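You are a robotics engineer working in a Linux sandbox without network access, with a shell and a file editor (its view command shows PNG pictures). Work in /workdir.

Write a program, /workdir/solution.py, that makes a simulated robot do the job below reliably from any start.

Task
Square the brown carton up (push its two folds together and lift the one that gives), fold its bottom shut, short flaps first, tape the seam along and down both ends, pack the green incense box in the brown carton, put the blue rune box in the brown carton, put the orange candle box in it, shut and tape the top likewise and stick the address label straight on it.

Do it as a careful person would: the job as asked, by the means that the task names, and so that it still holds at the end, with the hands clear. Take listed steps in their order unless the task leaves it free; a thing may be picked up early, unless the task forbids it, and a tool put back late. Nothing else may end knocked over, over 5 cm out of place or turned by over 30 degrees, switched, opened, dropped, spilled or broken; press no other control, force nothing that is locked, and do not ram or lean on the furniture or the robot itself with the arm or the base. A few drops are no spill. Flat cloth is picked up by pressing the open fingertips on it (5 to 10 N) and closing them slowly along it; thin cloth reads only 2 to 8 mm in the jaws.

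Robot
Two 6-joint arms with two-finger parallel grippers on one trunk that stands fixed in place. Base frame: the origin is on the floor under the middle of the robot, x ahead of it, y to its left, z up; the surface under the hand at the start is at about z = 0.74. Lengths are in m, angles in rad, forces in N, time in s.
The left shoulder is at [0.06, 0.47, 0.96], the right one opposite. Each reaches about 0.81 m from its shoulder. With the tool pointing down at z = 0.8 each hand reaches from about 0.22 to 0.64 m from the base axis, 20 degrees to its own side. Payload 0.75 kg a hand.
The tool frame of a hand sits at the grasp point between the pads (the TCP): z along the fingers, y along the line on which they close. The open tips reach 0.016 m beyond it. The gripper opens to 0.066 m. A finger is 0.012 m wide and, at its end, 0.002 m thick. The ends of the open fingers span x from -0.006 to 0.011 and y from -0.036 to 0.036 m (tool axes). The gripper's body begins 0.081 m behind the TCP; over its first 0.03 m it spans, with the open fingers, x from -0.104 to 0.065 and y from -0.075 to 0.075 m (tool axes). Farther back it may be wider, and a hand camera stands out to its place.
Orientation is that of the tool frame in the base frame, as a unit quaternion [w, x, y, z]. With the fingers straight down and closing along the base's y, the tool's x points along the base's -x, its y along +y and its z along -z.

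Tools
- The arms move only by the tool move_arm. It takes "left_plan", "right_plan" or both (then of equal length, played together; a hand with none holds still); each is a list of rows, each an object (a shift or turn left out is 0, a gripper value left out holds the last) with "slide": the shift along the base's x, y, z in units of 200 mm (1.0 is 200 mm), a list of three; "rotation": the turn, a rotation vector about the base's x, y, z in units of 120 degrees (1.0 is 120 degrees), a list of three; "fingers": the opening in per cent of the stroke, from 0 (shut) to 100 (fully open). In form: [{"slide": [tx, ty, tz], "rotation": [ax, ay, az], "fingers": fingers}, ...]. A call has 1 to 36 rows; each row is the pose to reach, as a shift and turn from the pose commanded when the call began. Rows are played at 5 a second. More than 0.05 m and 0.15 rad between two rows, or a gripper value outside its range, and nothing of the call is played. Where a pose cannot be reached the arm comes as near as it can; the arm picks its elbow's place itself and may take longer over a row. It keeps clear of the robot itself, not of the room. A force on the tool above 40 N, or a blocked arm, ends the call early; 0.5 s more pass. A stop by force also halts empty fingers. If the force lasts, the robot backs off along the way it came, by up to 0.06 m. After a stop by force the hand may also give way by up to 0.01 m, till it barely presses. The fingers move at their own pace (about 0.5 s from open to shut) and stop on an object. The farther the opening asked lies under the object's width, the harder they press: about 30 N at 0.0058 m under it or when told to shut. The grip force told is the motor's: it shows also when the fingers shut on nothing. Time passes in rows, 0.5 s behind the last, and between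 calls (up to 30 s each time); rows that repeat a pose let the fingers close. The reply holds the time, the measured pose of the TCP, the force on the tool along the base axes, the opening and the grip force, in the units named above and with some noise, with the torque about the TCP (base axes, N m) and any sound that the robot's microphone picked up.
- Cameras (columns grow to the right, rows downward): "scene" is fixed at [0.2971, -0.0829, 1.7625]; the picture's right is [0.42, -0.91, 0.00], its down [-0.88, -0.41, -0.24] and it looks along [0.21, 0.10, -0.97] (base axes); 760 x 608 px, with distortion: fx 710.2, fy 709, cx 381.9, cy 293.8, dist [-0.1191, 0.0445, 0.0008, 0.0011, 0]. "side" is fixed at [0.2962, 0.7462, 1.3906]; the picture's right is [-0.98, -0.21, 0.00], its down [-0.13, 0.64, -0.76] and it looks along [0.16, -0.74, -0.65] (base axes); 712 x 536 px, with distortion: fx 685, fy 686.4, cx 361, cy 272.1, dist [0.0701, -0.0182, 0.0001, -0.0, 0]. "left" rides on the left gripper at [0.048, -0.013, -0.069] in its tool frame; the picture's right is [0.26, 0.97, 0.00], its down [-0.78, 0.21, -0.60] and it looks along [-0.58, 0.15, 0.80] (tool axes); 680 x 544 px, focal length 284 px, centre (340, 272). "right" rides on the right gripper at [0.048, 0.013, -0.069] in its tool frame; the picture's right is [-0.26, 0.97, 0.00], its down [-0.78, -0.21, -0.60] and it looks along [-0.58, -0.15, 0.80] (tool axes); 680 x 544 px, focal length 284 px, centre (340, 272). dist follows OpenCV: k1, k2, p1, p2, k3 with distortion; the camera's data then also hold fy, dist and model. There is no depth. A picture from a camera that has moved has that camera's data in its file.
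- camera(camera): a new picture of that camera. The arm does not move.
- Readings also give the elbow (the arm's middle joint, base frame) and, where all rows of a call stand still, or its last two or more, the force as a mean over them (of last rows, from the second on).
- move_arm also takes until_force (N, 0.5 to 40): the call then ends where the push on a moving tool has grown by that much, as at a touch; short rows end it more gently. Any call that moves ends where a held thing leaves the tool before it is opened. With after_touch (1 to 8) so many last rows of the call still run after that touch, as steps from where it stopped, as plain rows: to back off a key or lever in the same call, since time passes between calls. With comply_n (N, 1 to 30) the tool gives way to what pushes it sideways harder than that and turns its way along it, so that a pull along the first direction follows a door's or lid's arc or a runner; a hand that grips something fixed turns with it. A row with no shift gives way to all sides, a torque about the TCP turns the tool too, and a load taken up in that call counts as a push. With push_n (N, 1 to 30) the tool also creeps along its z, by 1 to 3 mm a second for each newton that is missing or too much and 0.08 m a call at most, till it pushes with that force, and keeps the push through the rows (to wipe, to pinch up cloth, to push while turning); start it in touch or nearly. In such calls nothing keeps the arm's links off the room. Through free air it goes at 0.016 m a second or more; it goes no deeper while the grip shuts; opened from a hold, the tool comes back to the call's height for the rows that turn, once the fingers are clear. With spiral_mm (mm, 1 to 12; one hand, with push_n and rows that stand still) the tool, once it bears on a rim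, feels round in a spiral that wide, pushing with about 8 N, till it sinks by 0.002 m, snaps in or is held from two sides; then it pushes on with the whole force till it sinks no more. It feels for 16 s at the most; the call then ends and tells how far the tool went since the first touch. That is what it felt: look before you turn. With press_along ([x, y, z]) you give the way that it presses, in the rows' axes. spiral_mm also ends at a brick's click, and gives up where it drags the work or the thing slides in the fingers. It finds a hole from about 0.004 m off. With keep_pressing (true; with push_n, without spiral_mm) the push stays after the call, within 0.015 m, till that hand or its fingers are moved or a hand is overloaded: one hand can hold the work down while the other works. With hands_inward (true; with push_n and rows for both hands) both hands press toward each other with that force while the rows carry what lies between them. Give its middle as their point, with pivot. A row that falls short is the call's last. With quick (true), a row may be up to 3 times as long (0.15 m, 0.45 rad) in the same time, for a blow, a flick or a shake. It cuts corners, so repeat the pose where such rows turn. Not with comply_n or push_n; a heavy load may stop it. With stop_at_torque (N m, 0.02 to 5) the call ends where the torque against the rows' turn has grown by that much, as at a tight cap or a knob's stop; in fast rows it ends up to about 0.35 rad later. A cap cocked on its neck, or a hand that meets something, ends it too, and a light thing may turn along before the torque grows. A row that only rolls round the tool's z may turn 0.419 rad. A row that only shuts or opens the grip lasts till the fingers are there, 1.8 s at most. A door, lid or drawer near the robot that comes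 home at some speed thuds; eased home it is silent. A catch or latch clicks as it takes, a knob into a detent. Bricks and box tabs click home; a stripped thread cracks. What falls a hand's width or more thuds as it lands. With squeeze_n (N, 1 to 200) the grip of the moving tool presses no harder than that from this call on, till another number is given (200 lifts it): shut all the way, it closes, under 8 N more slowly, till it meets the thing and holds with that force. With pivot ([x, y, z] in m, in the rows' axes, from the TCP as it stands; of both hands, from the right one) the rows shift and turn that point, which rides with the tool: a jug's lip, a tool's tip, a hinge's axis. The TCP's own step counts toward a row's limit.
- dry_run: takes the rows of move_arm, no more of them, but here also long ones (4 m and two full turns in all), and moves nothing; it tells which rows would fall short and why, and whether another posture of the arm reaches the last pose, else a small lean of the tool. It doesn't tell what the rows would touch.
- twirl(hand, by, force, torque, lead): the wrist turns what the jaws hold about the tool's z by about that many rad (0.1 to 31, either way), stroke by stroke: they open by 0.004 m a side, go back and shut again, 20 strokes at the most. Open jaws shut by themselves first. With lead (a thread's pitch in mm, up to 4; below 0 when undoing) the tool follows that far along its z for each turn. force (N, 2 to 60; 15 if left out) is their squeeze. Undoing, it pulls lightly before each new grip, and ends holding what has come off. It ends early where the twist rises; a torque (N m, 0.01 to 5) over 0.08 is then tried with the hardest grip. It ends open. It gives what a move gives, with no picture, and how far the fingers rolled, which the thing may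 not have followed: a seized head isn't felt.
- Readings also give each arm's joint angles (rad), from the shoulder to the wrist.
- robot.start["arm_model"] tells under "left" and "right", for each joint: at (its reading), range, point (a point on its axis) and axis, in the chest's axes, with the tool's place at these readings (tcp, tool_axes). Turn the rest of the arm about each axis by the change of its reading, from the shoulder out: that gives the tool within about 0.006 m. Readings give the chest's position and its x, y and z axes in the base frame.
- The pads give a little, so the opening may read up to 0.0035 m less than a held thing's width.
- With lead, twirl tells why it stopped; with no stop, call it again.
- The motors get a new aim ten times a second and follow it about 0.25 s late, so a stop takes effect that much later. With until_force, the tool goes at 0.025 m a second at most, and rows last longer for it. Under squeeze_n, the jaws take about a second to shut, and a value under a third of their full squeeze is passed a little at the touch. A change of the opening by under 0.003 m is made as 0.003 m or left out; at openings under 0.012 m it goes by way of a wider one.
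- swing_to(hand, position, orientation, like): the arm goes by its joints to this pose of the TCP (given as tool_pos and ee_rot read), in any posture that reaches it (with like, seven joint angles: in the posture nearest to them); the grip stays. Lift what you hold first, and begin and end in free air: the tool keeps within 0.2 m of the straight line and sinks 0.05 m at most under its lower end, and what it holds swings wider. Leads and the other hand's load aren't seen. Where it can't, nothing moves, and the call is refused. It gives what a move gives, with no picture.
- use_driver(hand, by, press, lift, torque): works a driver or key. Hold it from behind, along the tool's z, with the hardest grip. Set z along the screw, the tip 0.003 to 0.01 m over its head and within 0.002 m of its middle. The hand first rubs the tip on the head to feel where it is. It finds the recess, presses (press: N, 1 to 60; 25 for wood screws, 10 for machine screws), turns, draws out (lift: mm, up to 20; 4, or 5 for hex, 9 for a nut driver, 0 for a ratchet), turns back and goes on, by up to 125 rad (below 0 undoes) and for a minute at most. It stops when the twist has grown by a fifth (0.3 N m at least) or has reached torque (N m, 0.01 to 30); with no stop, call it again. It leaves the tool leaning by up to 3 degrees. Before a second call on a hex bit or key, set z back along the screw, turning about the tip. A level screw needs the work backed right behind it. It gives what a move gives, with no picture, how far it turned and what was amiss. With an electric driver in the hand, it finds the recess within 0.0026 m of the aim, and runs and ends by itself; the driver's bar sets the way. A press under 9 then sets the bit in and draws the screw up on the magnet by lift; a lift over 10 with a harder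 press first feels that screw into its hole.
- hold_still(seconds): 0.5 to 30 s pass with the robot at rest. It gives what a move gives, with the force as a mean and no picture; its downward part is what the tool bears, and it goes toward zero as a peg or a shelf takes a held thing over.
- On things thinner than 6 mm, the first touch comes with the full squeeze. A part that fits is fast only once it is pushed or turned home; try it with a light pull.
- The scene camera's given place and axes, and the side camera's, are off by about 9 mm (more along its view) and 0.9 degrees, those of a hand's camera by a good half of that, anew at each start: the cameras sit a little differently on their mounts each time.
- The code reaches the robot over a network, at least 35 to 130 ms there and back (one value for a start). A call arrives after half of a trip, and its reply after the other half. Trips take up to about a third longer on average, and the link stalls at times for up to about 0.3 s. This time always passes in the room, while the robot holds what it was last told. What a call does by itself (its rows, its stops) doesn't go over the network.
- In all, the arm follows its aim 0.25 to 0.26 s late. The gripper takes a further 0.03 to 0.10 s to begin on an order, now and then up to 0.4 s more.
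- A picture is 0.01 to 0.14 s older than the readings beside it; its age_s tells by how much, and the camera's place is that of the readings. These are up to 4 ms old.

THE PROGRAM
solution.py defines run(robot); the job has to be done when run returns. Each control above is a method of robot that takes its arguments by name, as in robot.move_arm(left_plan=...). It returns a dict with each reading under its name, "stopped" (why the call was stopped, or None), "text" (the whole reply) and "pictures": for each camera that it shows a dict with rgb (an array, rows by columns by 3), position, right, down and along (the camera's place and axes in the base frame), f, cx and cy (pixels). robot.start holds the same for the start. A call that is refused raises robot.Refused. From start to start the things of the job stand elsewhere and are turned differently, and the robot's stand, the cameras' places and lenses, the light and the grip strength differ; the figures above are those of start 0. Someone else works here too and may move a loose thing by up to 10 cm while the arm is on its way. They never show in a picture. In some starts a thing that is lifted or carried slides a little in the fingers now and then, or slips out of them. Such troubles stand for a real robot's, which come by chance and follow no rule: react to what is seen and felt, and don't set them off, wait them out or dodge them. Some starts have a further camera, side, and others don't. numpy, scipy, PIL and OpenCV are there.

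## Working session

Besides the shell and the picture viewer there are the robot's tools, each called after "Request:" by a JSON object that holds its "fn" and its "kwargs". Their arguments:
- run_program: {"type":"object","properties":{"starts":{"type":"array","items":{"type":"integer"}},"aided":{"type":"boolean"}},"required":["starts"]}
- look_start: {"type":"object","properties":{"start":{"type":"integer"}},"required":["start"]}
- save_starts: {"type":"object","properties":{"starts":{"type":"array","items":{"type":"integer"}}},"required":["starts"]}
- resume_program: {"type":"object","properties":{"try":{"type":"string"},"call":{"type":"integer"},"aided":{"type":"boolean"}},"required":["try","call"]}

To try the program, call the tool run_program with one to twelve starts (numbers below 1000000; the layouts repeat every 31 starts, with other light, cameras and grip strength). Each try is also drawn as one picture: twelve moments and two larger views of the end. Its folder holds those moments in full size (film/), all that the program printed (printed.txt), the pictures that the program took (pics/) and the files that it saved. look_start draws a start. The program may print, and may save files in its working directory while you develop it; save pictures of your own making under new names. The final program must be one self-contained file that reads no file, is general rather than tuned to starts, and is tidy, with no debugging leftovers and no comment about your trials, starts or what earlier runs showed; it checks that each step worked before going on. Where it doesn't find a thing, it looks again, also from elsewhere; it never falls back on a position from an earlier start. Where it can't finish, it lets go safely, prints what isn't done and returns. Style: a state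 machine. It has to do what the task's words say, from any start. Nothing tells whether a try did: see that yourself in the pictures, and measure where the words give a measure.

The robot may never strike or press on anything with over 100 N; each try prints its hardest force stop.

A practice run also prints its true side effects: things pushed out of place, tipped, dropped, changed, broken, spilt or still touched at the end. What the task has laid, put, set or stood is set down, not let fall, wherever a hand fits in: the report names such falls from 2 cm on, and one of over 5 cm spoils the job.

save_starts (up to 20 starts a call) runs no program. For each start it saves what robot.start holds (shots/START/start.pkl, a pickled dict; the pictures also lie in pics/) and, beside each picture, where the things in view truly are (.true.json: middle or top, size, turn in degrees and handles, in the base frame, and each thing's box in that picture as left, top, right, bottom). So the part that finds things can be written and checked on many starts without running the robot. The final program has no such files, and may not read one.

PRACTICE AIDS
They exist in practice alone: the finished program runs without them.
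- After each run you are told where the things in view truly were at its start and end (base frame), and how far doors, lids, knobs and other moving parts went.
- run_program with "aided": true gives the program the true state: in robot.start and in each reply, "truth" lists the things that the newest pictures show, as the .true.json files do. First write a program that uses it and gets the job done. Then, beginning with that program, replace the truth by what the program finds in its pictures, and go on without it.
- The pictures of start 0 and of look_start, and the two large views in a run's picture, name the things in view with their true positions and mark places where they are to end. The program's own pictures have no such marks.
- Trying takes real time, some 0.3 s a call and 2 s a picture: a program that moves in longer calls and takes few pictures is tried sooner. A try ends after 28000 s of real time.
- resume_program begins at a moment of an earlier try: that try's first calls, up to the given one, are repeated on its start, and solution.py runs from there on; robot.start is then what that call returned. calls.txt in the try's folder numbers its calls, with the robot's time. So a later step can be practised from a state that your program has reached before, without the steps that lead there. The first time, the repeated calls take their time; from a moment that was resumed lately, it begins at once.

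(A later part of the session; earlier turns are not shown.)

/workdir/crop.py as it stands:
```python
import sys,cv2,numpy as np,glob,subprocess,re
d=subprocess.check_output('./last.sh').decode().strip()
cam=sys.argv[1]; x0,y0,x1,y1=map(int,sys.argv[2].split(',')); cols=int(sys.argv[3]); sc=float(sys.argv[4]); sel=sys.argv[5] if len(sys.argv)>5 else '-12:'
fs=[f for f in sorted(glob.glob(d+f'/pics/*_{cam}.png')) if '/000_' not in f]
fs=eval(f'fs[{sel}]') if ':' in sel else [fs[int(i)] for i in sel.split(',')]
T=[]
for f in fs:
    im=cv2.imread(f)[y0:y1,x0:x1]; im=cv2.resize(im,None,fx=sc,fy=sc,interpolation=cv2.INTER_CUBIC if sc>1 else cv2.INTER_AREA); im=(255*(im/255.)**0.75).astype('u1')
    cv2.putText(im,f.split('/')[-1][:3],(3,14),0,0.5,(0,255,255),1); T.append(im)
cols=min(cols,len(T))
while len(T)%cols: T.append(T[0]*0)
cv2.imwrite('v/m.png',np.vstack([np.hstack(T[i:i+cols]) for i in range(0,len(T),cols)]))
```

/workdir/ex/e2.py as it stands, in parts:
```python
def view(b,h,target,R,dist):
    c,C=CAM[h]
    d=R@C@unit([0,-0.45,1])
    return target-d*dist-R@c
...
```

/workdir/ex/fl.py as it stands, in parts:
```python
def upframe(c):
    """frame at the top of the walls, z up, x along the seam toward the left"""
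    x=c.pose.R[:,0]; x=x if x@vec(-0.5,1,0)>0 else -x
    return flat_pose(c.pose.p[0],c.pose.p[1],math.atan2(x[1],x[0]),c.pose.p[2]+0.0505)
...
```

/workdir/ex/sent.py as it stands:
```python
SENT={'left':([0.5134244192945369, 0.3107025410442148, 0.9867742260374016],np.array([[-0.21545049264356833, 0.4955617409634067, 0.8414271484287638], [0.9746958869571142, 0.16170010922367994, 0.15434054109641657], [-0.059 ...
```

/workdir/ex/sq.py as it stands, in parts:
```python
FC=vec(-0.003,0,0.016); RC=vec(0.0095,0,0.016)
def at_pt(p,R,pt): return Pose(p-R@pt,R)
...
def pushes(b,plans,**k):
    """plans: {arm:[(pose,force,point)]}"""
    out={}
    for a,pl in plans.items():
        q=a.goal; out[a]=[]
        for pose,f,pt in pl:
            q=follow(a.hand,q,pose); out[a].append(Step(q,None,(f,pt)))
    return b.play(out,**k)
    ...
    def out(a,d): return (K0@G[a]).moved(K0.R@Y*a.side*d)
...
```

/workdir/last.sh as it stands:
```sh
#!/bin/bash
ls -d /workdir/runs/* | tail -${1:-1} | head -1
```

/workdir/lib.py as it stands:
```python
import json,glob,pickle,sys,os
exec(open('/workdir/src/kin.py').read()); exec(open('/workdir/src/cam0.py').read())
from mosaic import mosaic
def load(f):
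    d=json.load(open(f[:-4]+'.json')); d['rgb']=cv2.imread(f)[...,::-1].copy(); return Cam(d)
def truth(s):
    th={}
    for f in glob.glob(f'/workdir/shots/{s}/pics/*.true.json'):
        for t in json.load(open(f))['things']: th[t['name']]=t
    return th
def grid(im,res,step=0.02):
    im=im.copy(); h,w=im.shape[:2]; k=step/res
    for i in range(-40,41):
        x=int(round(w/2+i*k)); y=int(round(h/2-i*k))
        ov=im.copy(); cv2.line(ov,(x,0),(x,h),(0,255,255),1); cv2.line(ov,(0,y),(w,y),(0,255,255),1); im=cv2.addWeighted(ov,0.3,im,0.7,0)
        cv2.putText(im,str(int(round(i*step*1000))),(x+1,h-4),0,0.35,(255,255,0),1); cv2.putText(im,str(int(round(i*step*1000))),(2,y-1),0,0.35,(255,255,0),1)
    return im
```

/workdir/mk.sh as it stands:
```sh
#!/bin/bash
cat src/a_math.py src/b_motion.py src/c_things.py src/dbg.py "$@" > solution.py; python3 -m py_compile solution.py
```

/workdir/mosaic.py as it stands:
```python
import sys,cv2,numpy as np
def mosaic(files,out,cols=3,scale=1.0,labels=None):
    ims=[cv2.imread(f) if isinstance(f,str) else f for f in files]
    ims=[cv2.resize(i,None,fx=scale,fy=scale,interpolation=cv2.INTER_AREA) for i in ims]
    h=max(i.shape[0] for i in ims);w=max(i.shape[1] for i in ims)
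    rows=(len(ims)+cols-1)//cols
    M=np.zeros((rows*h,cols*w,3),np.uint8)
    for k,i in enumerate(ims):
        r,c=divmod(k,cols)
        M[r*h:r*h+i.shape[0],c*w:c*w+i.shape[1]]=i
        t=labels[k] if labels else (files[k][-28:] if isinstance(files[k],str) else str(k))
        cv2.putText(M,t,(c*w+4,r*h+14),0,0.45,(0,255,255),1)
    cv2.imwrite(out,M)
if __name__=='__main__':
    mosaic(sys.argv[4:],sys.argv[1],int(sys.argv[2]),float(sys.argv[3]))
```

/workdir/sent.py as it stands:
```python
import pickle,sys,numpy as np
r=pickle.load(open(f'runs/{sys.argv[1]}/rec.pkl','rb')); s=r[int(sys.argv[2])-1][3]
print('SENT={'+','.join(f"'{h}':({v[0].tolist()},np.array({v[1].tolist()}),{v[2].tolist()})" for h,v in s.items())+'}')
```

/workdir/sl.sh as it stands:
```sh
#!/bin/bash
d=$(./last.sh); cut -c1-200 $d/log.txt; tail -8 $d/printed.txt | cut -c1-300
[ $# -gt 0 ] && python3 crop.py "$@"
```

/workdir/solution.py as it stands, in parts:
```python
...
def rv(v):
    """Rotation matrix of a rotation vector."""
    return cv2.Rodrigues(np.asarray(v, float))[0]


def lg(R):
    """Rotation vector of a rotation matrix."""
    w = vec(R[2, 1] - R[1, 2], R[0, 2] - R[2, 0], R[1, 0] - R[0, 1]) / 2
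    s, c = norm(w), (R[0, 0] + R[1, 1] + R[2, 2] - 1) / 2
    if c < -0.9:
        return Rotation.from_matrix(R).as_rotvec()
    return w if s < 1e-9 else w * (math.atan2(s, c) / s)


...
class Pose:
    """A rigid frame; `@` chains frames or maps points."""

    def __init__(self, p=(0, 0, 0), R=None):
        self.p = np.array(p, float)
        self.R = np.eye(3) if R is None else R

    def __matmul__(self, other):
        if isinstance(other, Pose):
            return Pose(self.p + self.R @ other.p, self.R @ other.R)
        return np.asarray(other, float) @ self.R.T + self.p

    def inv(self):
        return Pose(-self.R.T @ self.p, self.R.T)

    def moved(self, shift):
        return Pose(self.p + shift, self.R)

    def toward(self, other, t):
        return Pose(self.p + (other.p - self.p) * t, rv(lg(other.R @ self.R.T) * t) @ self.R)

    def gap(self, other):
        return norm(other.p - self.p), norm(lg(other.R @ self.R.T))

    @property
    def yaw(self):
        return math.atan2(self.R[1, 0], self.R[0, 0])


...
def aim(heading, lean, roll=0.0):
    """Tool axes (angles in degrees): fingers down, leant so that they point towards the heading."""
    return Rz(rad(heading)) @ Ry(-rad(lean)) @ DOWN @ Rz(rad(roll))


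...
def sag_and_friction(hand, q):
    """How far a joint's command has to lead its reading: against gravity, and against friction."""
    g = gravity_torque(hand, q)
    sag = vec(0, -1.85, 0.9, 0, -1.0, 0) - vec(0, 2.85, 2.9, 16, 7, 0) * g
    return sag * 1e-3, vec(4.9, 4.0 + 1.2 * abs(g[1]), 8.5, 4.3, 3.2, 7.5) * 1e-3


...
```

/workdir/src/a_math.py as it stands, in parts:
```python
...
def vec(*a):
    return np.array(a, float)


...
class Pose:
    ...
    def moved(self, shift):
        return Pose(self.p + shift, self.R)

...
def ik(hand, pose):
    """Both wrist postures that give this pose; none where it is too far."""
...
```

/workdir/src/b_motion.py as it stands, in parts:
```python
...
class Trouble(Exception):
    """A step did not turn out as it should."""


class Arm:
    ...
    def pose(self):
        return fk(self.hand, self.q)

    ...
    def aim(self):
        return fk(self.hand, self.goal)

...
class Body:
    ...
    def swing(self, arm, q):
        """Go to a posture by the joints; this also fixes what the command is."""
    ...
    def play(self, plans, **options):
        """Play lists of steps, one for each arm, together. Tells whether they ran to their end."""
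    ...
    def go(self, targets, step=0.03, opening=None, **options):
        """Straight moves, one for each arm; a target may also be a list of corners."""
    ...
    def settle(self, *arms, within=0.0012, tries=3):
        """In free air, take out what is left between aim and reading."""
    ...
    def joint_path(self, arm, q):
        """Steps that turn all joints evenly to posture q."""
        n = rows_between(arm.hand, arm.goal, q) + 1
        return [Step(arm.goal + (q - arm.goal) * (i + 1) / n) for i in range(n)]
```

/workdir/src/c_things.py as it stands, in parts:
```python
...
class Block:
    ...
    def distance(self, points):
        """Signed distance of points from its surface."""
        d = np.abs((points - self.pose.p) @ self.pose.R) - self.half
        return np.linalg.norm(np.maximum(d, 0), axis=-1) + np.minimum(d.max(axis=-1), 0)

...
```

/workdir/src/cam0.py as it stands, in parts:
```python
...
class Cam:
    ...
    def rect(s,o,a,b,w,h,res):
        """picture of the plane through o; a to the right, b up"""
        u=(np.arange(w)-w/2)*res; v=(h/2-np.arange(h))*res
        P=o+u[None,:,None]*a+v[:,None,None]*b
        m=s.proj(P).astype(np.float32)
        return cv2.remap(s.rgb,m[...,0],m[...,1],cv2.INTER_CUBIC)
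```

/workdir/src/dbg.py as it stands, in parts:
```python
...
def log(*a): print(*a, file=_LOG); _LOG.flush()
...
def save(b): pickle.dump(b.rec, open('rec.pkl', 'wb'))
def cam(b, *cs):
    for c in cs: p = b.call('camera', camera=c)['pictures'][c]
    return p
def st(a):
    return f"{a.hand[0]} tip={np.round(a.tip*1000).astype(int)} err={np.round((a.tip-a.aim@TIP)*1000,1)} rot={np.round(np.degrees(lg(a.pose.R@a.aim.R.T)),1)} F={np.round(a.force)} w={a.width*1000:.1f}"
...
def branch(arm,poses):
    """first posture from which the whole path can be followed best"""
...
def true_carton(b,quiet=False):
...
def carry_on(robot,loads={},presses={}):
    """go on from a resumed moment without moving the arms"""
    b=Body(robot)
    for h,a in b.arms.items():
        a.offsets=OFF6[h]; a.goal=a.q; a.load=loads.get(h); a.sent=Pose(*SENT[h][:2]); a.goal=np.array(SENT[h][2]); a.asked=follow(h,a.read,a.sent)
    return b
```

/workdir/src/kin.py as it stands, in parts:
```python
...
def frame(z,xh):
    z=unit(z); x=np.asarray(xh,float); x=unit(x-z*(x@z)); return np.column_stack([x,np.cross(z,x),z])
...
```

Request:
{"fn": "run_program", "kwargs": {"starts": [6], "aided": true}}

```text
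start 6: the program ran to its end; ended at 89 s after 59 calls; force stops 0; side effects: none; picture: runs/061_start6/film.png
truly, at the start (base frame, m): brown carton middle [0.465, 0.035, 0.742], turned -90.0 degrees; green incense box middle [0.488, 0.293, 0.762], turned -78.0 degrees; brown carton inside top [0.42, 0.035, 0.818], turned -90.0 degrees; blue rune box middle [0.417, -0.432, 0.765], turned -78.0 degrees; orange candle box middle [0.508, -0.388, 0.774], turned -67.0 degrees; address label middle [0.622, 0.315, 0.824], turned -81.0 degrees; brown carton back bottom flap middle [0.376, -0.115, 0.751], turned to 0.0 degrees (shut 90.0, open 0.0); brown carton left bottom flap middle [0.38, 0.07, 0.748], turned to 0.0 degrees (shut 90.0, open 0.0); brown carton front bottom flap middle [0.376, 0.035, 0.742], turned to 0.0 degrees (shut 90.0, open 0.0); brown carton back wall middle [0.465, -0.115, 0.751], turned to 178.0 degrees (shut 90.0, open 0.0); brown carton left wall middle [0.465, 0.07, 0.748], turned to 2.0 degrees (shut 90.0, open 0.0); brown carton left top flap middle [0.55, 0.07, 0.748], turned to 0.0 degrees (shut 90.0, open 0.0); brown carton back top flap middle [0.554, -0.115, 0.751], turned to 0.0 degrees (shut 90.0, open 0.0); brown carton front top flap middle [0.554, 0.035, 0.742], turned to 0.0 degrees (shut 90.0, open 0.0); order board middle [0.587, 0.309, 0.744], turned -81.0 degrees
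truly, at the end (base frame, m): brown carton middle [0.465, 0.04, 0.742], turned -98.0 degrees; green incense box middle [0.488, 0.293, 0.762], turned -78.0 degrees; brown carton inside top [0.421, 0.046, 0.818], turned -98.0 degrees; blue rune box middle [0.417, -0.432, 0.765], turned -78.0 degrees; orange candle box middle [0.508, -0.388, 0.774], turned -67.0 degrees; address label middle [0.622, 0.315, 0.824], turned -81.0 degrees; brown carton back wall middle [0.445, -0.108, 0.751], turned to 178.0 degrees (shut 90.0, open 0.0); brown carton back bottom flap middle [0.357, -0.096, 0.751], turned to 0.0 degrees (shut 90.0, open 0.0); brown carton back top flap middle [0.533, -0.12, 0.751], turned to 0.0 degrees (shut 90.0, open 0.0); brown carton front bottom flap middle [0.377, 0.053, 0.742], turned to 0.1 degrees (shut 90.0, open 0.0); brown carton left wall middle [0.47, 0.075, 0.748], turned to 2.0 degrees (shut 90.0, open 0.0); brown carton left bottom flap middle [0.386, 0.087, 0.748], turned to -0.0 degrees (shut 90.0, open 0.0); brown carton front top flap middle [0.553, 0.028, 0.742], turned to 0.1 degrees (shut 90.0, open 0.0); brown carton left top flap middle [0.554, 0.063, 0.748], turned to -0.0 degrees (shut 90.0, open 0.0); carton leaflet middle [0.815, -0.04, 0.873], turned -90.0 degrees; order board middle [0.587, 0.309, 0.744], turned -81.0 degrees
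truly, parts that move: brown carton back bottom flap turns from 90 (shut) to 0 (open) degrees: 0 at the start, 0 to 0 on the way, 0 at the end; brown carton left bottom flap turns from 90 (shut) to 0 (open) degrees: 0 at the start, 0 to 0 on the way, -0 at the end; brown carton front bottom flap turns from 90 (shut) to 0 (open) degrees: 0 at the start, 0 to 0.1 on the way, 0.1 at the end; brown carton back wall turns from 90 (shut) to 0 (open) degrees: 178 at the start, 178 to 178 on the way, 178 at the end; brown carton left wall turns from 90 (shut) to 0 (open) degrees: 2 at the start, 2 to 2 on the way, 2 at the end; brown carton left top flap turns from 90 (shut) to 0 (open) degrees: 0 at the start, 0 to 0 on the way, -0 at the end; brown carton back top flap turns from 90 (shut) to 0 (open) degrees: 0 at the start, 0 to 0 on the way, 0 at the end; brown carton front top flap turns from 90 (shut) to 0 (open) degrees: 0 at the start, 0 to 0.1 on the way, 0.1 at the end
```

```bash
cd /workdir; ./sl.sh | grep -v branch
```

```text
0 0 0 [4. 3. 0.] True r tip=[508 -40 814] err=[-1.5 -1.1 -3.6] rot=[-0.3  0.6  0.3] F=[-2. -2.  3.] w=0.0
10 0 0 [-19.  -4.   0.] True r tip=[450 -50 754] err=[ 6.6 -3.7  1.3] rot=[-0.  -0.4 -0.7] F=[10.  7.  1.] w=0.0
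20 0 0 [24.  7.  0.] True r tip=[476 -44 754] err=[-7.6  6.8  0.8] rot=[-0.   0.5  0.8] F=[-11.  -6.  10.] w=0.0
30 0 0 [-25.  -5.   0.] True r tip=[452 -48 756] err=[ 4.2 -4.4  1.4] rot=[-0.1 -0.2 -0.6] F=[ 7.  5. -1.] w=0.0
45 0 0 [24.  7.  0.] True r tip=[475 -43 757] err=[-6.4  6.9  1.4] rot=[0.  0.1 0.8] F=[-8. -3. 12.] w=0.0
10 180 0 [-25.  -7.   0.] True r tip=[450 -47 753] err=[ 3.7 -4.5  1.1] rot=[-0.4 -0.9  2.2] F=[10.  7.  1.] w=0.0
20 180 0 [23.  7.  0.] True r tip=[473 -44 754] err=[-8.4  5.9  1. ] rot=[-0.   0.4  0.7] F=[-10.  -6.  11.] w=0.0
30 180 0 [-23.  -2.   0.] True r tip=[449 -48 755] err=[ 4.9 -4.6  1. ] rot=[-0.  -0.2 -0.2] F=[ 7.  4. -2.] w=0.0
40 180 0 [22.  5.  0.] True r tip=[473 -39 756] err=[-7.1  7.   1.2] rot=[0.2 0.2 0.8] F=[-8. -5. 11.] w=0.0
20 90 0 [-23.  -5.   0.] True r tip=[445 -49 753] err=[ 5.4 -4.7  1.6] rot=[ 0.  -0.2 -0.3] F=[8. 6. 0.] w=0.0
40 90 0 [24.  5.  0.] True r tip=[470 -42 753] err=[-7.1  7.5  1.8] rot=[0.  0.  1.1] F=[-8. -5. 11.] w=0.0
20 90 0.066 [-6. -6.  0.] True r tip=[444 -68 764] err=[21.6  1.9 25.1] rot=[ 2.2 -2.8 -1.1] F=[11.  4. 13.] w=64.6
```

```bash
cd /workdir; python3 sent.py 054_start6 88 > ex/sent.py; cat > ex/e42.py <<'E'
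def run(robot):
    b=carry_on(robot); L,R=b.left,b.right; A=(L,R)
    for gam,roll in((5,0),(20,0),(25,0),(30,0),(36,0),(42,180),(30,180)):
        cam(b,'side'); K0=upframe(true_carton(b,True)).moved(-Z*0.0505); pt=FC if roll==0 else RC
        def P(a,K,out=0): return K@at_pt(vec(a.side*(0.1135+out),0,0),aim(180 if a.side>0 else 0,90-gam,roll),pt)
        for a in A:
            q=branch(a,[P(a,K0,0.04),P(a,K0)])
            if np.abs(q-a.goal).max()>1:
                b.go({a:a.aim.moved(Z*0.12)}); b.swing(a,ik(a.hand,P(a,K0,0.05).moved(Z*0.12))[int(q[4]<0)])
            b.play({a:b.joint_path(a,q)})
        b.go({a:P(a,K0,0.02) for a in A}); b.settle(L,R)
        def do(seq): pushes(b,{a:[(P(a,K),-K.R@X*a.side*f+Z*0.5,pt) for K,f in seq] for a in A})
        b.go({a:P(a,K0) for a in A},0.006); N=7
        do([(K0,N*i/4) for i in range(1,5)]+[(K0.moved(Z*0.008*i),N) for i in range(1,4)]); cam(b,'side'); log('gam',gam,roll,true_carton(b,True).pose.p,st(L)[:60])
        do([(K0.moved(Z*0.008*i),N) for i in (2,1,0)]+[(K0,0)])
        b.go({a:P(a,K0,0.04) for a in A})
    save(b)
E
./mk.sh ex/sent.py ex/sq.py ex/fl.py ex/e42.py
```

```text
(no output)
```

Request:
{"fn": "resume_program", "kwargs": {"try": "054_start6", "call": 345, "aided": true}}

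```text
start 6: the program ran to its end; ended at 510 s after 81 calls; force stops 0; side effects: none; picture: runs/062_start6/film.png
truly, at the start (base frame, m): brown carton middle [0.465, 0.035, 0.742], turned -90.0 degrees; green incense box middle [0.488, 0.293, 0.762], turned -78.0 degrees; brown carton inside top [0.42, 0.035, 0.818], turned -90.0 degrees; blue rune box middle [0.417, -0.432, 0.765], turned -78.0 degrees; orange candle box middle [0.508, -0.388, 0.774], turned -67.0 degrees; address label middle [0.622, 0.315, 0.824], turned -81.0 degrees; brown carton back bottom flap middle [0.376, -0.115, 0.751], turned to 0.0 degrees (shut 90.0, open 0.0); brown carton left bottom flap middle [0.38, 0.07, 0.748], turned to 0.0 degrees (shut 90.0, open 0.0); brown carton front bottom flap middle [0.376, 0.035, 0.742], turned to 0.0 degrees (shut 90.0, open 0.0); brown carton back wall middle [0.465, -0.115, 0.751], turned to 178.0 degrees (shut 90.0, open 0.0); brown carton left wall middle [0.465, 0.07, 0.748], turned to 2.0 degrees (shut 90.0, open 0.0); brown carton left top flap middle [0.55, 0.07, 0.748], turned to 0.0 degrees (shut 90.0, open 0.0); brown carton back top flap middle [0.554, -0.115, 0.751], turned to 0.0 degrees (shut 90.0, open 0.0); brown carton front top flap middle [0.554, 0.035, 0.742], turned to 0.0 degrees (shut 90.0, open 0.0); order board middle [0.587, 0.309, 0.744], turned -81.0 degrees
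truly, at the end (base frame, m): brown carton middle [0.375, -0.02, 0.866], turned -88.0 degrees; green incense box middle [0.488, 0.293, 0.762], turned -78.0 degrees; brown carton inside top [0.452, -0.017, 0.911], turned -88.0 degrees; blue rune box middle [0.417, -0.432, 0.765], turned -78.0 degrees; orange candle box middle [0.508, -0.388, 0.774], turned -67.0 degrees; address label middle [0.622, 0.315, 0.824], turned -81.0 degrees; brown carton left wall middle [0.448, 0.094, 0.866], turned to 89.9 degrees (shut 90.0, open 0.0); brown carton right wall middle [0.456, -0.129, 0.866], turned to 89.9 degrees (shut 90.0, open 0.0); brown carton left top flap middle [0.448, 0.094, 0.782], turned to 0.0 degrees (shut 90.0, open 0.0); brown carton right top flap middle [0.456, -0.129, 0.782], turned to -0.0 degrees (shut 90.0, open 0.0); brown carton right bottom flap middle [0.454, -0.091, 0.913], turned to 89.7 degrees (shut 90.0, open 0.0); brown carton left bottom flap middle [0.45, 0.056, 0.913], turned to 89.7 degrees (shut 90.0, open 0.0); brown carton front bottom flap middle [0.413, -0.019, 0.917], turned to 89.9 degrees (shut 90.0, open 0.0); brown carton back bottom flap middle [0.491, -0.016, 0.917], turned to 89.7 degrees (shut 90.0, open 0.0); brown carton back wall middle [0.529, -0.015, 0.866], turned to 90.1 degrees (shut 90.0, open 0.0); brown carton front top flap middle [0.375, -0.02, 0.778], turned to 0.3 degrees (shut 90.0, open 0.0)
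truly, parts that move: brown carton back bottom flap turns from 90 (shut) to 0 (open) degrees: 0 at the start, 0 to 89.9 on the way, 89.7 at the end; brown carton left bottom flap turns from 90 (shut) to 0 (open) degrees: 0 at the start, 0 to 89.7 on the way, 89.7 at the end; brown carton front bottom flap turns from 90 (shut) to 0 (open) degrees: 0 at the start, 0 to 90 on the way, 89.9 at the end; brown carton back wall turns from 90 (shut) to 0 (open) degrees: 178 at the start, 90.1 to 178 on the way, 90.1 at the end; brown carton left wall turns from 90 (shut) to 0 (open) degrees: 2 at the start, 2 to 89.9 on the way, 89.9 at the end; brown carton left top flap turns from 90 (shut) to 0 (open) degrees: 0 at the start, 0 to 0 on the way, 0 at the end; brown carton back top flap turns from 90 (shut) to 0 (open) degrees: 0 at the start, 0 to 0.6 on the way, 0.6 at the end; brown carton front top flap turns from 90 (shut) to 0 (open) degrees: 0 at the start, 0 to 0.3 on the way, 0.3 at the end
```

```bash
cd /workdir; ./sl.sh | grep -v branch
```

```text
gam 5 0 [ 0.4512 -0.0173  0.8881] l tip=[450  98 883] err=[-0.2  0.6 -1.9] rot=[ 0.3 -0.1  0. 
gam 20 0 [ 0.4522 -0.0178  0.8661] l tip=[450  98 886] err=[1.3 0.1 1.4] rot=[ 0.1 -0.2  0.1] F
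gam 25 0 [ 0.4521 -0.018   0.8661] l tip=[451  98 885] err=[ 1.4  0.4 -0.3] rot=[ 0.1 -0.3  0.1
gam 30 0 [ 0.452  -0.0184  0.866 ] l tip=[449  98 885] err=[ 0.2  0.2 -0.6] rot=[ 0.1 -0.1  0.1
gam 36 0 [ 0.452  -0.0181  0.8661] l tip=[448  99 886] err=[-1.2 -0.   0.4] rot=[ 0.1 -0.1 -0.3
gam 42 180 [ 0.452  -0.0177  0.866 ] l tip=[449 101 882] err=[-0.   0.7 -3. ] rot=[-0.1  0.1 -0.2
gam 30 180 [ 0.452  -0.0171  0.866 ] l tip=[450 100 882] err=[ 1.7  1.1 -2.1] rot=[0.1 0.2 0.1] F
```

```bash
cd /workdir; cat > an12.py <<'E'
from lib import *
import collections
S=collections.defaultdict(list)
def Rz2(a): a=np.radians(a); return np.array([[np.cos(a),-np.sin(a),0],[np.sin(a),np.cos(a),0],[0,0,1]])
for s in range(31):
    T=truth(s)
    for cn in('scene','left','right'):
        cam=load(f'shots/{s}/pics/000_{cn}.png'); im=cv2.imread(f'shots/{s}/pics/000_{cn}.png')[...,::-1]
        def add(n,c,yaw,hx,hy,z,pick=None):
            p=cam.rect(np.array([c[0],c[1],z]),Rz2(yaw)[:,0],Rz2(yaw)[:,1],12,12,min(hx,hy)/6).reshape(-1,3).astype(np.float32)
            p=p[p.max(1)>0]
            if len(p)<100: return
            m=np.median(p,0); h=cv2.cvtColor((m/255).astype(np.float32)[None,None],cv2.COLOR_RGB2HSV)[0,0]
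            if np.median(np.abs(p-m))<12 and (pick is None or pick(h)): S[n,cn[0]=='s'].append(np.r_[h,np.log(m[0]/m[1]),np.log(m[1]/max(m[2],1))])
        sat=lambda h:h[1]>0.33
        if 'brown carton' in T:
            t=T['brown carton']; add('carton',np.array(t['centre'])+Rz2(t['yaw'])@[0.11,0,0],t['yaw'],0.03,0.03,0.75,sat)
            add('table',np.array(t['centre'])+Rz2(t['yaw'])@[0.07,0.16,0],t['yaw'],0.015,0.015,0.74,lambda h:h[1]<0.5)
        for n in('green incense box','blue rune box','orange candle box'):
            if n in T: t=T[n]; add(n,t['centre'],t['yaw'],t['size'][1]/2.2,1,t['foot_top_z'][1],sat)
        if 'address label' in T: t=T['address label']; add('label',t['centre'],t['yaw'],0.03,0.03,0.824,lambda h:h[2]>0.5); add('board',np.array(t['centre'])+Rz2(t['yaw'])@[0,-0.1,0],t['yaw'],0.015,1,0.749,sat)
        if 'red tape gun' in T: t=T['red tape gun']; add('gun',t['handles'][0],t['yaw'],0.008,1,0.795,sat); add('hub',np.array(t['centre'])+Rz2(t['yaw'])@[0.036,0.01,0],0,0.015,1,0.805,sat); add('roll',np.array(t['centre'])+Rz2(t['yaw'])@[0.036,0.055,0],0,0.004,1,0.803,sat)
        add('mat',(0.38,0.62),0,0.01,1,0.74,lambda h:70<h[0]<190 and h[1]>0.3)
        add('floor',(0.25,0.1),0,0.02,1,0.74,sat)
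for k in sorted(S):
    a=np.array(S[k]); a[:,0]=(a[:,0]+60)%360-60
    print('%-18s %s n=%2d'%(k[0],'scene' if k[1] else 'hand ',len(a)),' | '.join('%.2f %.2f %.2f'%tuple(np.percentile(a[:,i],[0,50,100])) if i else '%.0f %.0f %.0f'%tuple(np.percentile(a[:,i],[0,50,100])) for i in range(5)))
E
python3 an12.py; cat src/cam0.py; python3 -c "
import pickle; d=pickle.load(open('shots/0/start.pkl','rb')); print(d.keys()); print({k:(v if k!='rgb' else v.shape) for k,v in d['pictures']['scene'].items()})"; python3 -c "
import json
for t in json.load(open('shots/9/pics/000_scene.true.json'))['things']:
    if 'carton' not in t['name']: print(t)"
```

```text
blue rune box      hand  n= 1 226 226 226 | 0.68 0.68 0.68 | 0.52 0.52 0.52 | -0.40 -0.40 -0.40 | -0.75 -0.75 -0.75
blue rune box      scene n=10 226 228 234 | 0.52 0.61 0.68 | 0.49 0.53 0.58 | -0.39 -0.26 -0.10 | -0.75 -0.68 -0.63
board              hand  n=15 29 33 86 | 0.44 0.49 0.53 | 0.32 0.55 0.65 | -0.25 0.25 0.31 | 0.37 0.41 0.76
board              scene n= 8 30 33 56 | 0.38 0.46 0.51 | 0.40 0.48 0.53 | 0.02 0.23 0.29 | 0.38 0.41 0.45
carton             hand  n=42 27 31 35 | 0.45 0.51 0.63 | 0.53 0.62 0.76 | 0.22 0.29 0.42 | 0.37 0.43 0.58
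carton             scene n=20 28 30 35 | 0.49 0.51 0.60 | 0.53 0.59 0.73 | 0.27 0.30 0.33 | 0.41 0.43 0.63
floor              hand  n=11 27 30 34 | 0.37 0.44 0.53 | 0.14 0.42 0.70 | 0.21 0.25 0.33 | 0.24 0.34 0.45
floor              scene n=24 26 30 41 | 0.36 0.46 0.54 | 0.30 0.39 0.52 | 0.12 0.26 0.32 | 0.29 0.35 0.52
green incense box  hand  n= 5 30 42 48 | 0.44 0.48 0.51 | 0.43 0.45 0.64 | 0.10 0.17 0.30 | 0.37 0.48 0.56
green incense box  scene n= 1 118 118 118 | 0.34 0.34 0.34 | 0.29 0.29 0.29 | -0.40 -0.40 -0.40 | 0.42 0.42 0.42
gun                hand  n= 9 5 6 32 | 0.38 0.75 0.79 | 0.13 0.55 0.65 | 0.19 1.14 1.24 | 0.23 0.29 0.43
gun                scene n= 9 5 6 31 | 0.45 0.73 0.76 | 0.41 0.51 0.57 | 0.25 1.09 1.21 | 0.20 0.27 0.39
hub                hand  n= 7 5 12 30 | 0.35 0.42 0.78 | 0.15 0.27 0.68 | 0.20 0.33 1.24 | 0.11 0.26 0.31
hub                scene n=10 4 5 7 | 0.70 0.74 0.75 | 0.50 0.53 0.57 | 1.02 1.10 1.18 | 0.15 0.22 0.28
label              hand  n= 1 33 33 33 | 0.14 0.14 0.14 | 0.90 0.90 0.90 | 0.07 0.07 0.07 | 0.09 0.09 0.09
label              scene n= 5 29 33 35 | 0.12 0.14 0.20 | 0.89 0.92 0.95 | 0.06 0.07 0.09 | 0.07 0.09 0.14
mat                hand  n= 9 93 132 137 | 0.30 0.33 0.36 | 0.24 0.31 0.37 | -0.41 -0.39 -0.22 | 0.27 0.31 0.45
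mat                scene n= 8 107 133 135 | 0.30 0.33 0.39 | 0.27 0.32 0.36 | -0.42 -0.39 -0.36 | 0.28 0.29 0.49
orange candle box  hand  n= 8 24 31 32 | 0.36 0.42 0.90 | 0.12 0.14 0.91 | 0.18 0.22 0.77 | 0.25 0.33 1.58
orange candle box  scene n=24 22 24 29 | 0.55 0.84 0.90 | 0.59 0.77 0.92 | 0.34 0.71 0.76 | 0.46 1.15 1.59
roll               hand  n= 7 5 28 32 | 0.36 0.76 0.79 | 0.14 0.52 0.66 | 0.18 0.47 1.23 | 0.26 0.28 1.03
roll               scene n=10 5 28 31 | 0.47 0.76 0.78 | 0.41 0.52 0.56 | 0.27 0.50 1.18 | 0.24 0.84 1.04
table              hand  n=46 24 37 69 | 0.07 0.24 0.49 | 0.05 0.17 0.67 | -0.01 0.11 0.27 | 0.07 0.16 0.41
table              scene n=24 33 41 62 | 0.08 0.16 0.33 | 0.46 0.52 0.61 | -0.00 0.06 0.10 | 0.07 0.12 0.33
import cv2
class Cam:
    def __init__(s,d):
        s.rgb=d.get('rgb'); s.pos=np.array(d['position'],float)
        u,_,v=np.linalg.svd(np.column_stack([d['right'],d['down'],d['along']])); s.R=u@v
        s.fx=d['f']; s.fy=d.get('fy',d['f']); s.cx=d['cx']; s.cy=d['cy']; s.dist=np.array(d.get('dist',[0]*5),float)
    def proj(s,P):
        c=(np.asarray(P,float)-s.pos)@s.R
        zz=np.maximum(c[...,2],1e-3)
        x,y=c[...,0]/zz,c[...,1]/zz
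        k1,k2,p1,p2,k3=s.dist; r=x*x+y*y; g=1+r*(k1+r*(k2+r*k3))
        return np.stack([s.fx*(x*g+2*p1*x*y+p2*(r+2*x*x))+s.cx, s.fy*(y*g+p1*(r+2*y*y)+2*p2*x*y)+s.cy],-1)
    def ray(s,uv):
        uv=np.asarray(uv,float); K=np.array([[s.fx,0,s.cx],[0,s.fy,s.cy],[0,0,1]])
        n=cv2.undistortPoints(uv.reshape(-1,1,2),K,s.dist).reshape(uv.shape)
        return np.concatenate([n,np.ones(n.shape[:-1]+(1,))],-1)@s.R.T
    def at(s,uv,z):
        d=s.ray(uv); return s.pos+d*((z-s.pos[2])/d[...,2])[...,None]
    def rect(s,o,a,b,w,h,res):
        """picture of the plane through o; a to the right, b up"""
        u=(np.arange(w)-w/2)*res; v=(h/2-np.arange(h))*res
        P=o+u[None,:,None]*a+v[:,None,None]*b
        m=s.proj(P).astype(np.float32)
        return cv2.remap(s.rgb,m[...,0],m[...,1],cv2.INTER_CUBIC)
dict_keys(['stopped', 'text', 'time', 'left_tool_pos', 'left_ee_rot', 'left_wrist_force', 'left_wrist_torque', 'left_gripper_width', 'left_finger_force', 'left_joint angles', 'left_elbow', 'right_tool_pos', 'right_ee_rot', 'right_wrist_force', 'right_wrist_torque', 'right_gripper_width', 'right_finger_force', 'right_joint angles', 'right_elbow', 'chest position', 'chest axes', 'pictures', 'arm_model'])
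{'position': array([ 0.2971, -0.0829,  1.7625]), 'right': array([ 0.4249, -0.9052,  0.    ]), 'down': array([-0.8794, -0.4128, -0.2373]), 'along': array([ 0.2148,  0.1008, -0.9714]), 'f': 710.2, 'cx': 381.9, 'cy': 293.8, 'fy': 709.0, 'dist': array([-0.1191,  0.0445,  0.0008,  0.0011,  0.    ]), 'model': 'radial', 'age_s': 0.108, 'rgb': (608, 760, 3)}
{'name': 'green incense box', 'centre': [0.534, 0.221, 0.762], 'size': [0.15, 0.036, 0.026], 'yaw': 1.0, 'tilt': 0, 'foot_top_z': [0.749, 0.775], 'box': [231, 232, 259, 309]}
{'name': 'blue rune box', 'centre': [0.595, -0.504, 0.765], 'size': [0.085, 0.052, 0.032], 'yaw': 80.0, 'tilt': 0, 'foot_top_z': [0.749, 0.781], 'box': [570, 177, 616, 208]}
{'name': 'orange candle box', 'centre': [0.494, -0.509, 0.774], 'size': [0.055, 0.055, 0.05], 'yaw': 91.0, 'tilt': 0, 'foot_top_z': [0.749, 0.799], 'box': [589, 218, 628, 255]}
{'name': 'address label', 'centre': [0.539, 0.356, 0.824], 'size': [0.076, 0.114, 0.0], 'yaw': -2.0, 'tilt': 0, 'foot_top_z': [0.823, 0.825], 'box': [140, 246, 200, 290]}
{'name': 'red tape gun', 'centre': [0.489, -0.362, 0.778], 'size': [0.307, 0.125, 0.058], 'yaw': -175.0, 'tilt': 0, 'foot_top_z': [0.749, 0.807], 'handles': [[0.58, -0.337, 0.778]], 'box': [504, 178, 578, 304]}
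```

```bash
cd /workdir; mkdir -p old && cp -r src old/src && cp mk.sh old/ && mkdir -p p && cat > p/a_math.py <<'E'
"""Erect a carton, tape it, pack three boxes, shut it and label it, with two soft arms."""

import itertools
import math

import cv2
import numpy as np
from scipy.spatial.transform import Rotation

X, Y, Z = np.eye(3)
rad, deg = math.radians, math.degrees


class Trouble(Exception):
    """A step did not turn out as it should."""


# ------------------------------------------------------------------ geometry

def vec(*numbers):
    return np.array(numbers, float)


def norm(v):
    return float(np.linalg.norm(v))


def unit(v):
    return v / np.maximum(np.linalg.norm(v, axis=-1, keepdims=True), 1e-12)


def wrap(angle, period=2 * math.pi):
    return (angle + period / 2) % period - period / 2


def ramp(start, end, step):
    """Values from start (left out) to end, at most a step apart."""
    return np.linspace(start, end, max(1, math.ceil(abs(end - start) / step)) + 1)[1:]


def rv(v):
    """Rotation matrix of a rotation vector."""
    return cv2.Rodrigues(np.array(v, float))[0]


def lg(R):
    """Rotation vector of a rotation matrix."""
    w = vec(R[2, 1] - R[1, 2], R[0, 2] - R[2, 0], R[1, 0] - R[0, 1]) / 2
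    s, c = norm(w), (R[0, 0] + R[1, 1] + R[2, 2] - 1) / 2
    if c < -0.9:
        return Rotation.from_matrix(R).as_rotvec()
    return w if s < 1e-9 else w * (math.atan2(s, c) / s)


def spin(axis, angle):
    """Rotation matrix, or matrices, about a coordinate axis."""
    i, j, R = (axis + 1) % 3, (axis + 2) % 3, np.zeros(np.shape(angle) + (3, 3))
    c, s = np.cos(angle), np.sin(angle)
    R[..., axis, axis], R[..., i, i], R[..., j, j], R[..., j, i], R[..., i, j] = 1, c, c, s, -s
    return R


def Rx(angle):
    return spin(0, angle)


def Ry(angle):
    return spin(1, angle)


def Rz(angle):
    return spin(2, angle)


def from_quat(q):
    return Rotation.from_quat(np.roll(q, -1)).as_matrix()


def to_quat(R):
    return np.roll(Rotation.from_matrix(R).as_quat(), 1).tolist()


class Pose:
    """A rigid frame; `@` chains frames or maps points."""

    def __init__(self, p=(0, 0, 0), R=None):
        self.p = np.array(p, float)
        self.R = np.eye(3) if R is None else R

    def __matmul__(self, other):
        if isinstance(other, Pose):
            return Pose(self.p + self.R @ other.p, self.R @ other.R)
        return np.asarray(other, float) @ self.R.T + self.p

    def inv(self):
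        return Pose(-self.R.T @ self.p, self.R.T)

    def moved(self, shift):
        return Pose(self.p + shift, self.R)

    def backed(self, distance):
        return self.moved(-self.R[:, 2] * distance)

    def toward(self, other, t):
        return Pose(self.p + (other.p - self.p) * t, rv(lg(other.R @ self.R.T) * t) @ self.R)

    def gap(self, other):
        return norm(other.p - self.p), norm(lg(other.R @ self.R.T))

    @property
    def yaw(self):
        return math.atan2(self.R[1, 0], self.R[0, 0])


def flat_pose(x, y, yaw, z=0.0):
    return Pose((x, y, z), Rz(yaw))


def aim(heading, lean, roll=0.0):
    """Tool axes (angles in degrees): fingers down, leant so that they point towards the heading."""
    return Rz(rad(heading)) @ Ry(rad(180 - lean)) @ Rz(rad(roll))


# ------------------------------------------------------------------ arm model

SIDE = {"left": 1.0, "right": -1.0}
UPPER_ARM, FOREARM, HAND_LENGTH, ELBOW_BEND = 0.30594, 0.3, 0.1997, 0.1974
LIMITS = np.array([[-3.054, 3.054], [-1.815, 1.2217], [0.035, 3.107],
                   [-3.054, 3.054], [-1.8326, 2.199], [-3.054, 3.054]])
RANGE = np.array([[-1.2, 1.75], [-0.7, 1.19], [0.47, 2.9],          # the part of the limits that plans may use
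                  [-3.0, 3.0], [-1.79, 2.15], [-3.0, 3.0]])
STRAIGHT_WRIST = 0.2                                                # tool paths keep the wrist bent by more than this
STIFFNESS = vec(78, 340, 320, 48, 110, 25)
STROKE = 0.066
TIP, FORE_CORNER, REAR_CORNER = vec(0.003, 0, 0.016), vec(-0.003, 0, 0.016), vec(0.0095, 0, 0.016)


def shoulder(hand):
    return vec(0.06, 0.47 * SIDE[hand], 0.96)


def chain(hand, q):
    """For one posture or many: the tool's pose, the elbow, the wrist and the joints' axes."""
    m = -SIDE[hand]
    R = Rz(m * q[..., 0]) @ Ry(q[..., 1] + ELBOW_BEND)
    elbow, pitch = shoulder(hand) + R[..., 2] * UPPER_ARM, R[..., 1]
    R = R @ Ry(q[..., 2] - ELBOW_BEND)
    wrist, fore = elbow + R[..., 2] * FOREARM, R[..., 2]
    R = R @ Rz(m * q[..., 3])
    nod = R[..., 1]
    R = R @ Ry(q[..., 4]) @ Rz(m * q[..., 5])
    return Pose(wrist + R[..., 2] * HAND_LENGTH, R), elbow, wrist, (m * Z, pitch, pitch, m * fore, nod, m * R[..., 2])


def fk(hand, q):
    return chain(hand, q)[0]


def jacobian(hand, q):
    tool, elbow, wrist, axes = chain(hand, q)
    points = np.array([shoulder(hand)] * 2 + [elbow] + [wrist] * 3)
    return tool, np.vstack([np.cross(axes, tool.p - points).T, np.transpose(axes)])


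def ik(hand, poses, bend):
    """Postures for these poses with the wrist bent one way (1) or the other (-1); too far gives a straight elbow."""
    m, R = -SIDE[hand], np.array([pose.R for pose in poses])
    w = np.array([pose.p for pose in poses]) - R[..., 2] * HAND_LENGTH - shoulder(hand)
    c = ((w * w).sum(-1) - UPPER_ARM ** 2 - FOREARM ** 2) / (2 * UPPER_ARM * FOREARM)
    waist, elbow = np.arctan2(w[:, 1], w[:, 0]), np.arccos(np.clip(c, -1, 1))
    lift = (np.arctan2(np.hypot(w[:, 0], w[:, 1]), w[:, 2])
            - np.arctan2(FOREARM * np.sin(elbow), UPPER_ARM + FOREARM * np.cos(elbow)))
    M = bend * np.swapaxes(Rz(waist) @ Ry(lift + elbow), 1, 2) @ R
    return np.column_stack([m * waist, lift - ELBOW_BEND, elbow + ELBOW_BEND - np.maximum(c - 1, 0),
                            m * np.arctan2(M[:, 1, 2], M[:, 0, 2]), bend * np.arccos(np.clip(bend * M[:, 2, 2], -1, 1)),
                            m * np.arctan2(M[:, 2, 1], -M[:, 2, 0])])


def ease(postures):
    """How far a run of postures stays from what the arm cannot do (rad); below 0 it cannot follow it."""
    if len(postures) > 1 and np.abs(np.diff(postures, axis=0)).max() > 2.5:
        return -1.0
    return float(min((postures - RANGE[:, 0]).min(), (RANGE[:, 1] - postures).min(),
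                     np.abs(postures[:, 4]).min() - STRAIGHT_WRIST))


def sag_and_friction(hand, q):
    """How far a joint's command has to lead its reading: against gravity, and against friction."""
    tool, elbow, wrist, axes = chain(hand, q)
    base, along = shoulder(hand), tool.R[:, 2]
    links = [(0.8, base + (elbow - base) * 0.7), (0.32, elbow + (wrist - elbow) * 0.35),
             (0.41, elbow + (wrist - elbow) * 0.8), (0.1, wrist + along * 0.04),
             (0.55, wrist + along * 0.1 - tool.R[:, 0] * 0.01)]
    torque, mass, moment = np.zeros(6), 0.0, np.zeros(3)
    for j, pivot in zip(range(5, 0, -1), (wrist, wrist, wrist, elbow, base)):
        mass, moment = mass + links[j - 1][0], moment + links[j - 1][0] * links[j - 1][1]
        lever = moment - mass * pivot
        torque[j] = 9.81 * (lever[0] * axes[j][1] - lever[1] * axes[j][0])
    sag = vec(0, -1.85, 0.9, 0, -1.0, 0) - vec(0, 2.85, 2.9, 16, 7, 0) * torque
    return sag * 1e-3, vec(4.9, 4.0 + 1.2 * abs(torque[1]), 8.5, 4.3, 3.2, 7.5) * 1e-3


# The arm as balls (x, y, z, radius in mm; tool frame). A finger's y counts from its pad.
FINGER_BALLS = np.array([(x, r, z, r) for z, r, across in (
    (13.5, 2.5, (-1, 7)), (5, 3.5, (-3.5, 9)), (-5, 5, (-6, 10)), (-17, 7.5, (-8, 11)), (-33, 10.5, (-11, 12)),
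    (-52, 14, (-14, 14)), (-72, 15, (-8, 8))) for x in across]) / 1000
HAND_BALLS = np.array([(0, y, -97, 18) for y in (-60, -30, 0, 30, 60)] + [
    (53, 0, -83, 17), (32, 0, -97, 12), (-82, 0, -118, 28), (-45, 0, -118, 18), (0, 0, -125, 32), (0, 0, -162, 31),
    (0, 0, -200, 37)]) / 1000
FINGERTIPS = 20         # so many of the first balls make up the fingers' free ends


def arm_balls(hand, postures, opening, held=None):
    """Middles (posture, ball, 3) and radii of the balls that cover an arm and what it holds."""
    fingers = np.stack([(FINGER_BALLS + vec(0, opening / 2, 0, 0)) * vec(1, s, 1, 1) for s in (1, -1)], 1).reshape(-1, 4)
    own = np.vstack([fingers, HAND_BALLS] + ([] if held is None else [held]))
    tool, elbow, wrist, _ = chain(hand, postures)
    limbs = [wrist + (elbow - wrist) * t for t in np.linspace(0.15, 1, 7)]
    limbs += [elbow + (shoulder(hand) - elbow) * t for t in (0.2, 0.4, 0.6)]
    middles = np.concatenate([tool.p[:, None] + own[:, :3] @ np.swapaxes(tool.R, 1, 2), np.stack(limbs, 1)], 1)
    return middles, np.r_[own[:, 3], 0.04, 0.04, 0.034, 0.03, 0.03, 0.035, 0.05, 0.05, 0.05, 0.05]
E
cat > p/b_things.py <<'E'


# ------------------------------------------------------------------ things

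TABLE, TRAY = 0.74, 0.749
LENGTH, WIDTH, HEIGHT, BOARD, FLAP = 0.22, 0.15, 0.101, 0.0035, 0.075
HALF_LENGTH, HALF_WIDTH = LENGTH / 2 + BOARD, WIDTH / 2 + BOARD
HINGE = {"left": 0.0472, "right": 0.0472, "near": 0.0513, "far": 0.0513}
ON_FLAPS, ON_BOTTOM = HINGE["near"] + FLAP, HINGE["near"] + BOARD / 2
BOXES = {"green incense box": ("green", (0.15, 0.036, 0.026)), "blue rune box": ("blue", (0.085, 0.052, 0.032)),
         "orange candle box": ("orange", (0.055, 0.055, 0.05))}
LABEL_LENGTH, LABEL_WIDTH, FEEDER_TOP = 0.114, 0.076, 0.824
ROLLER = 0.0125


class Solid:
    """A box shape, or a drum about its z: the pose of its middle, its size and its colour."""

    def __init__(self, pose, size, colour=None, drum=False):
        self.pose = pose if isinstance(pose, Pose) else Pose(pose)
        self.half, self.colour, self.drum = np.asarray(size, float) / 2, colour, drum

    def placed(self, frame):
        return Solid(frame @ self.pose, self.half * 2, self.colour, self.drum)

    def distance(self, points):
        """Signed distance of points from its surface."""
        local = (points - self.pose.p) @ self.pose.R
        d = np.abs(local) - self.half
        if self.drum:
            d[..., 0], d[..., 1] = np.hypot(local[..., 0], local[..., 1]) - self.half[0], -1
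        return np.linalg.norm(np.maximum(d, 0), axis=-1) + np.minimum(d.max(axis=-1), 0)

    def corners(self):
        if self.drum:
            return self.pose @ self.edges(0.02)[0]
        return self.pose @ (self.half * np.array(list(itertools.product((-1, 1), repeat=3))))

    def edges(self, step):
        """Points along its edges and the edges' directions, in its own frame."""
        if self.drum:
            angle = ramp(0, 2 * math.pi, min(0.6, step / self.half[0]))
            rim = Rz(np.tile(angle, 2))
            return rim[..., 0] * self.half[0] + np.repeat([Z, -Z], len(angle), 0) * self.half[2], rim[..., 1]
        points, directions = [], []
        for axis in np.flatnonzero(self.half > step / 2):
            along, n = np.eye(3)[axis], round(2 * self.half[axis] / step)
            run = ((np.arange(n) + 0.5) / n * 2 - 1)[:, None] * along
            points += [(run + np.insert(signs, axis, 0)) * self.half for signs in itertools.product((-1, 1), repeat=2)]
            directions += [np.tile(along, (4 * n, 1))]
        return np.vstack(points), np.vstack(directions)

    def hit(self, eye, rays):
        """How far along each ray from the eye it is met (inf if not), and its normal there."""
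        o, d = (eye - self.pose.p) @ self.pose.R, rays @ self.pose.R + 1e-12
        near, far = (-self.half * np.sign(d) - o) / d, (self.half * np.sign(d) - o) / d
        if self.drum:
            a, b = (d[:, :2] ** 2).sum(1), d[:, :2] @ o[:2]
            root = b * b - a * (o[:2] @ o[:2] - self.half[0] ** 2)
            root = np.sign(root) * np.sqrt(np.abs(root))
            near[:, :2], far[:, :2] = ((-b - root) / a)[:, None], ((-b + root) / a)[:, None]
        depth = near.max(1)
        return np.where((depth < far.min(1)) & (depth > 0), depth, np.inf), self.pose.R.T[near.argmax(1)]
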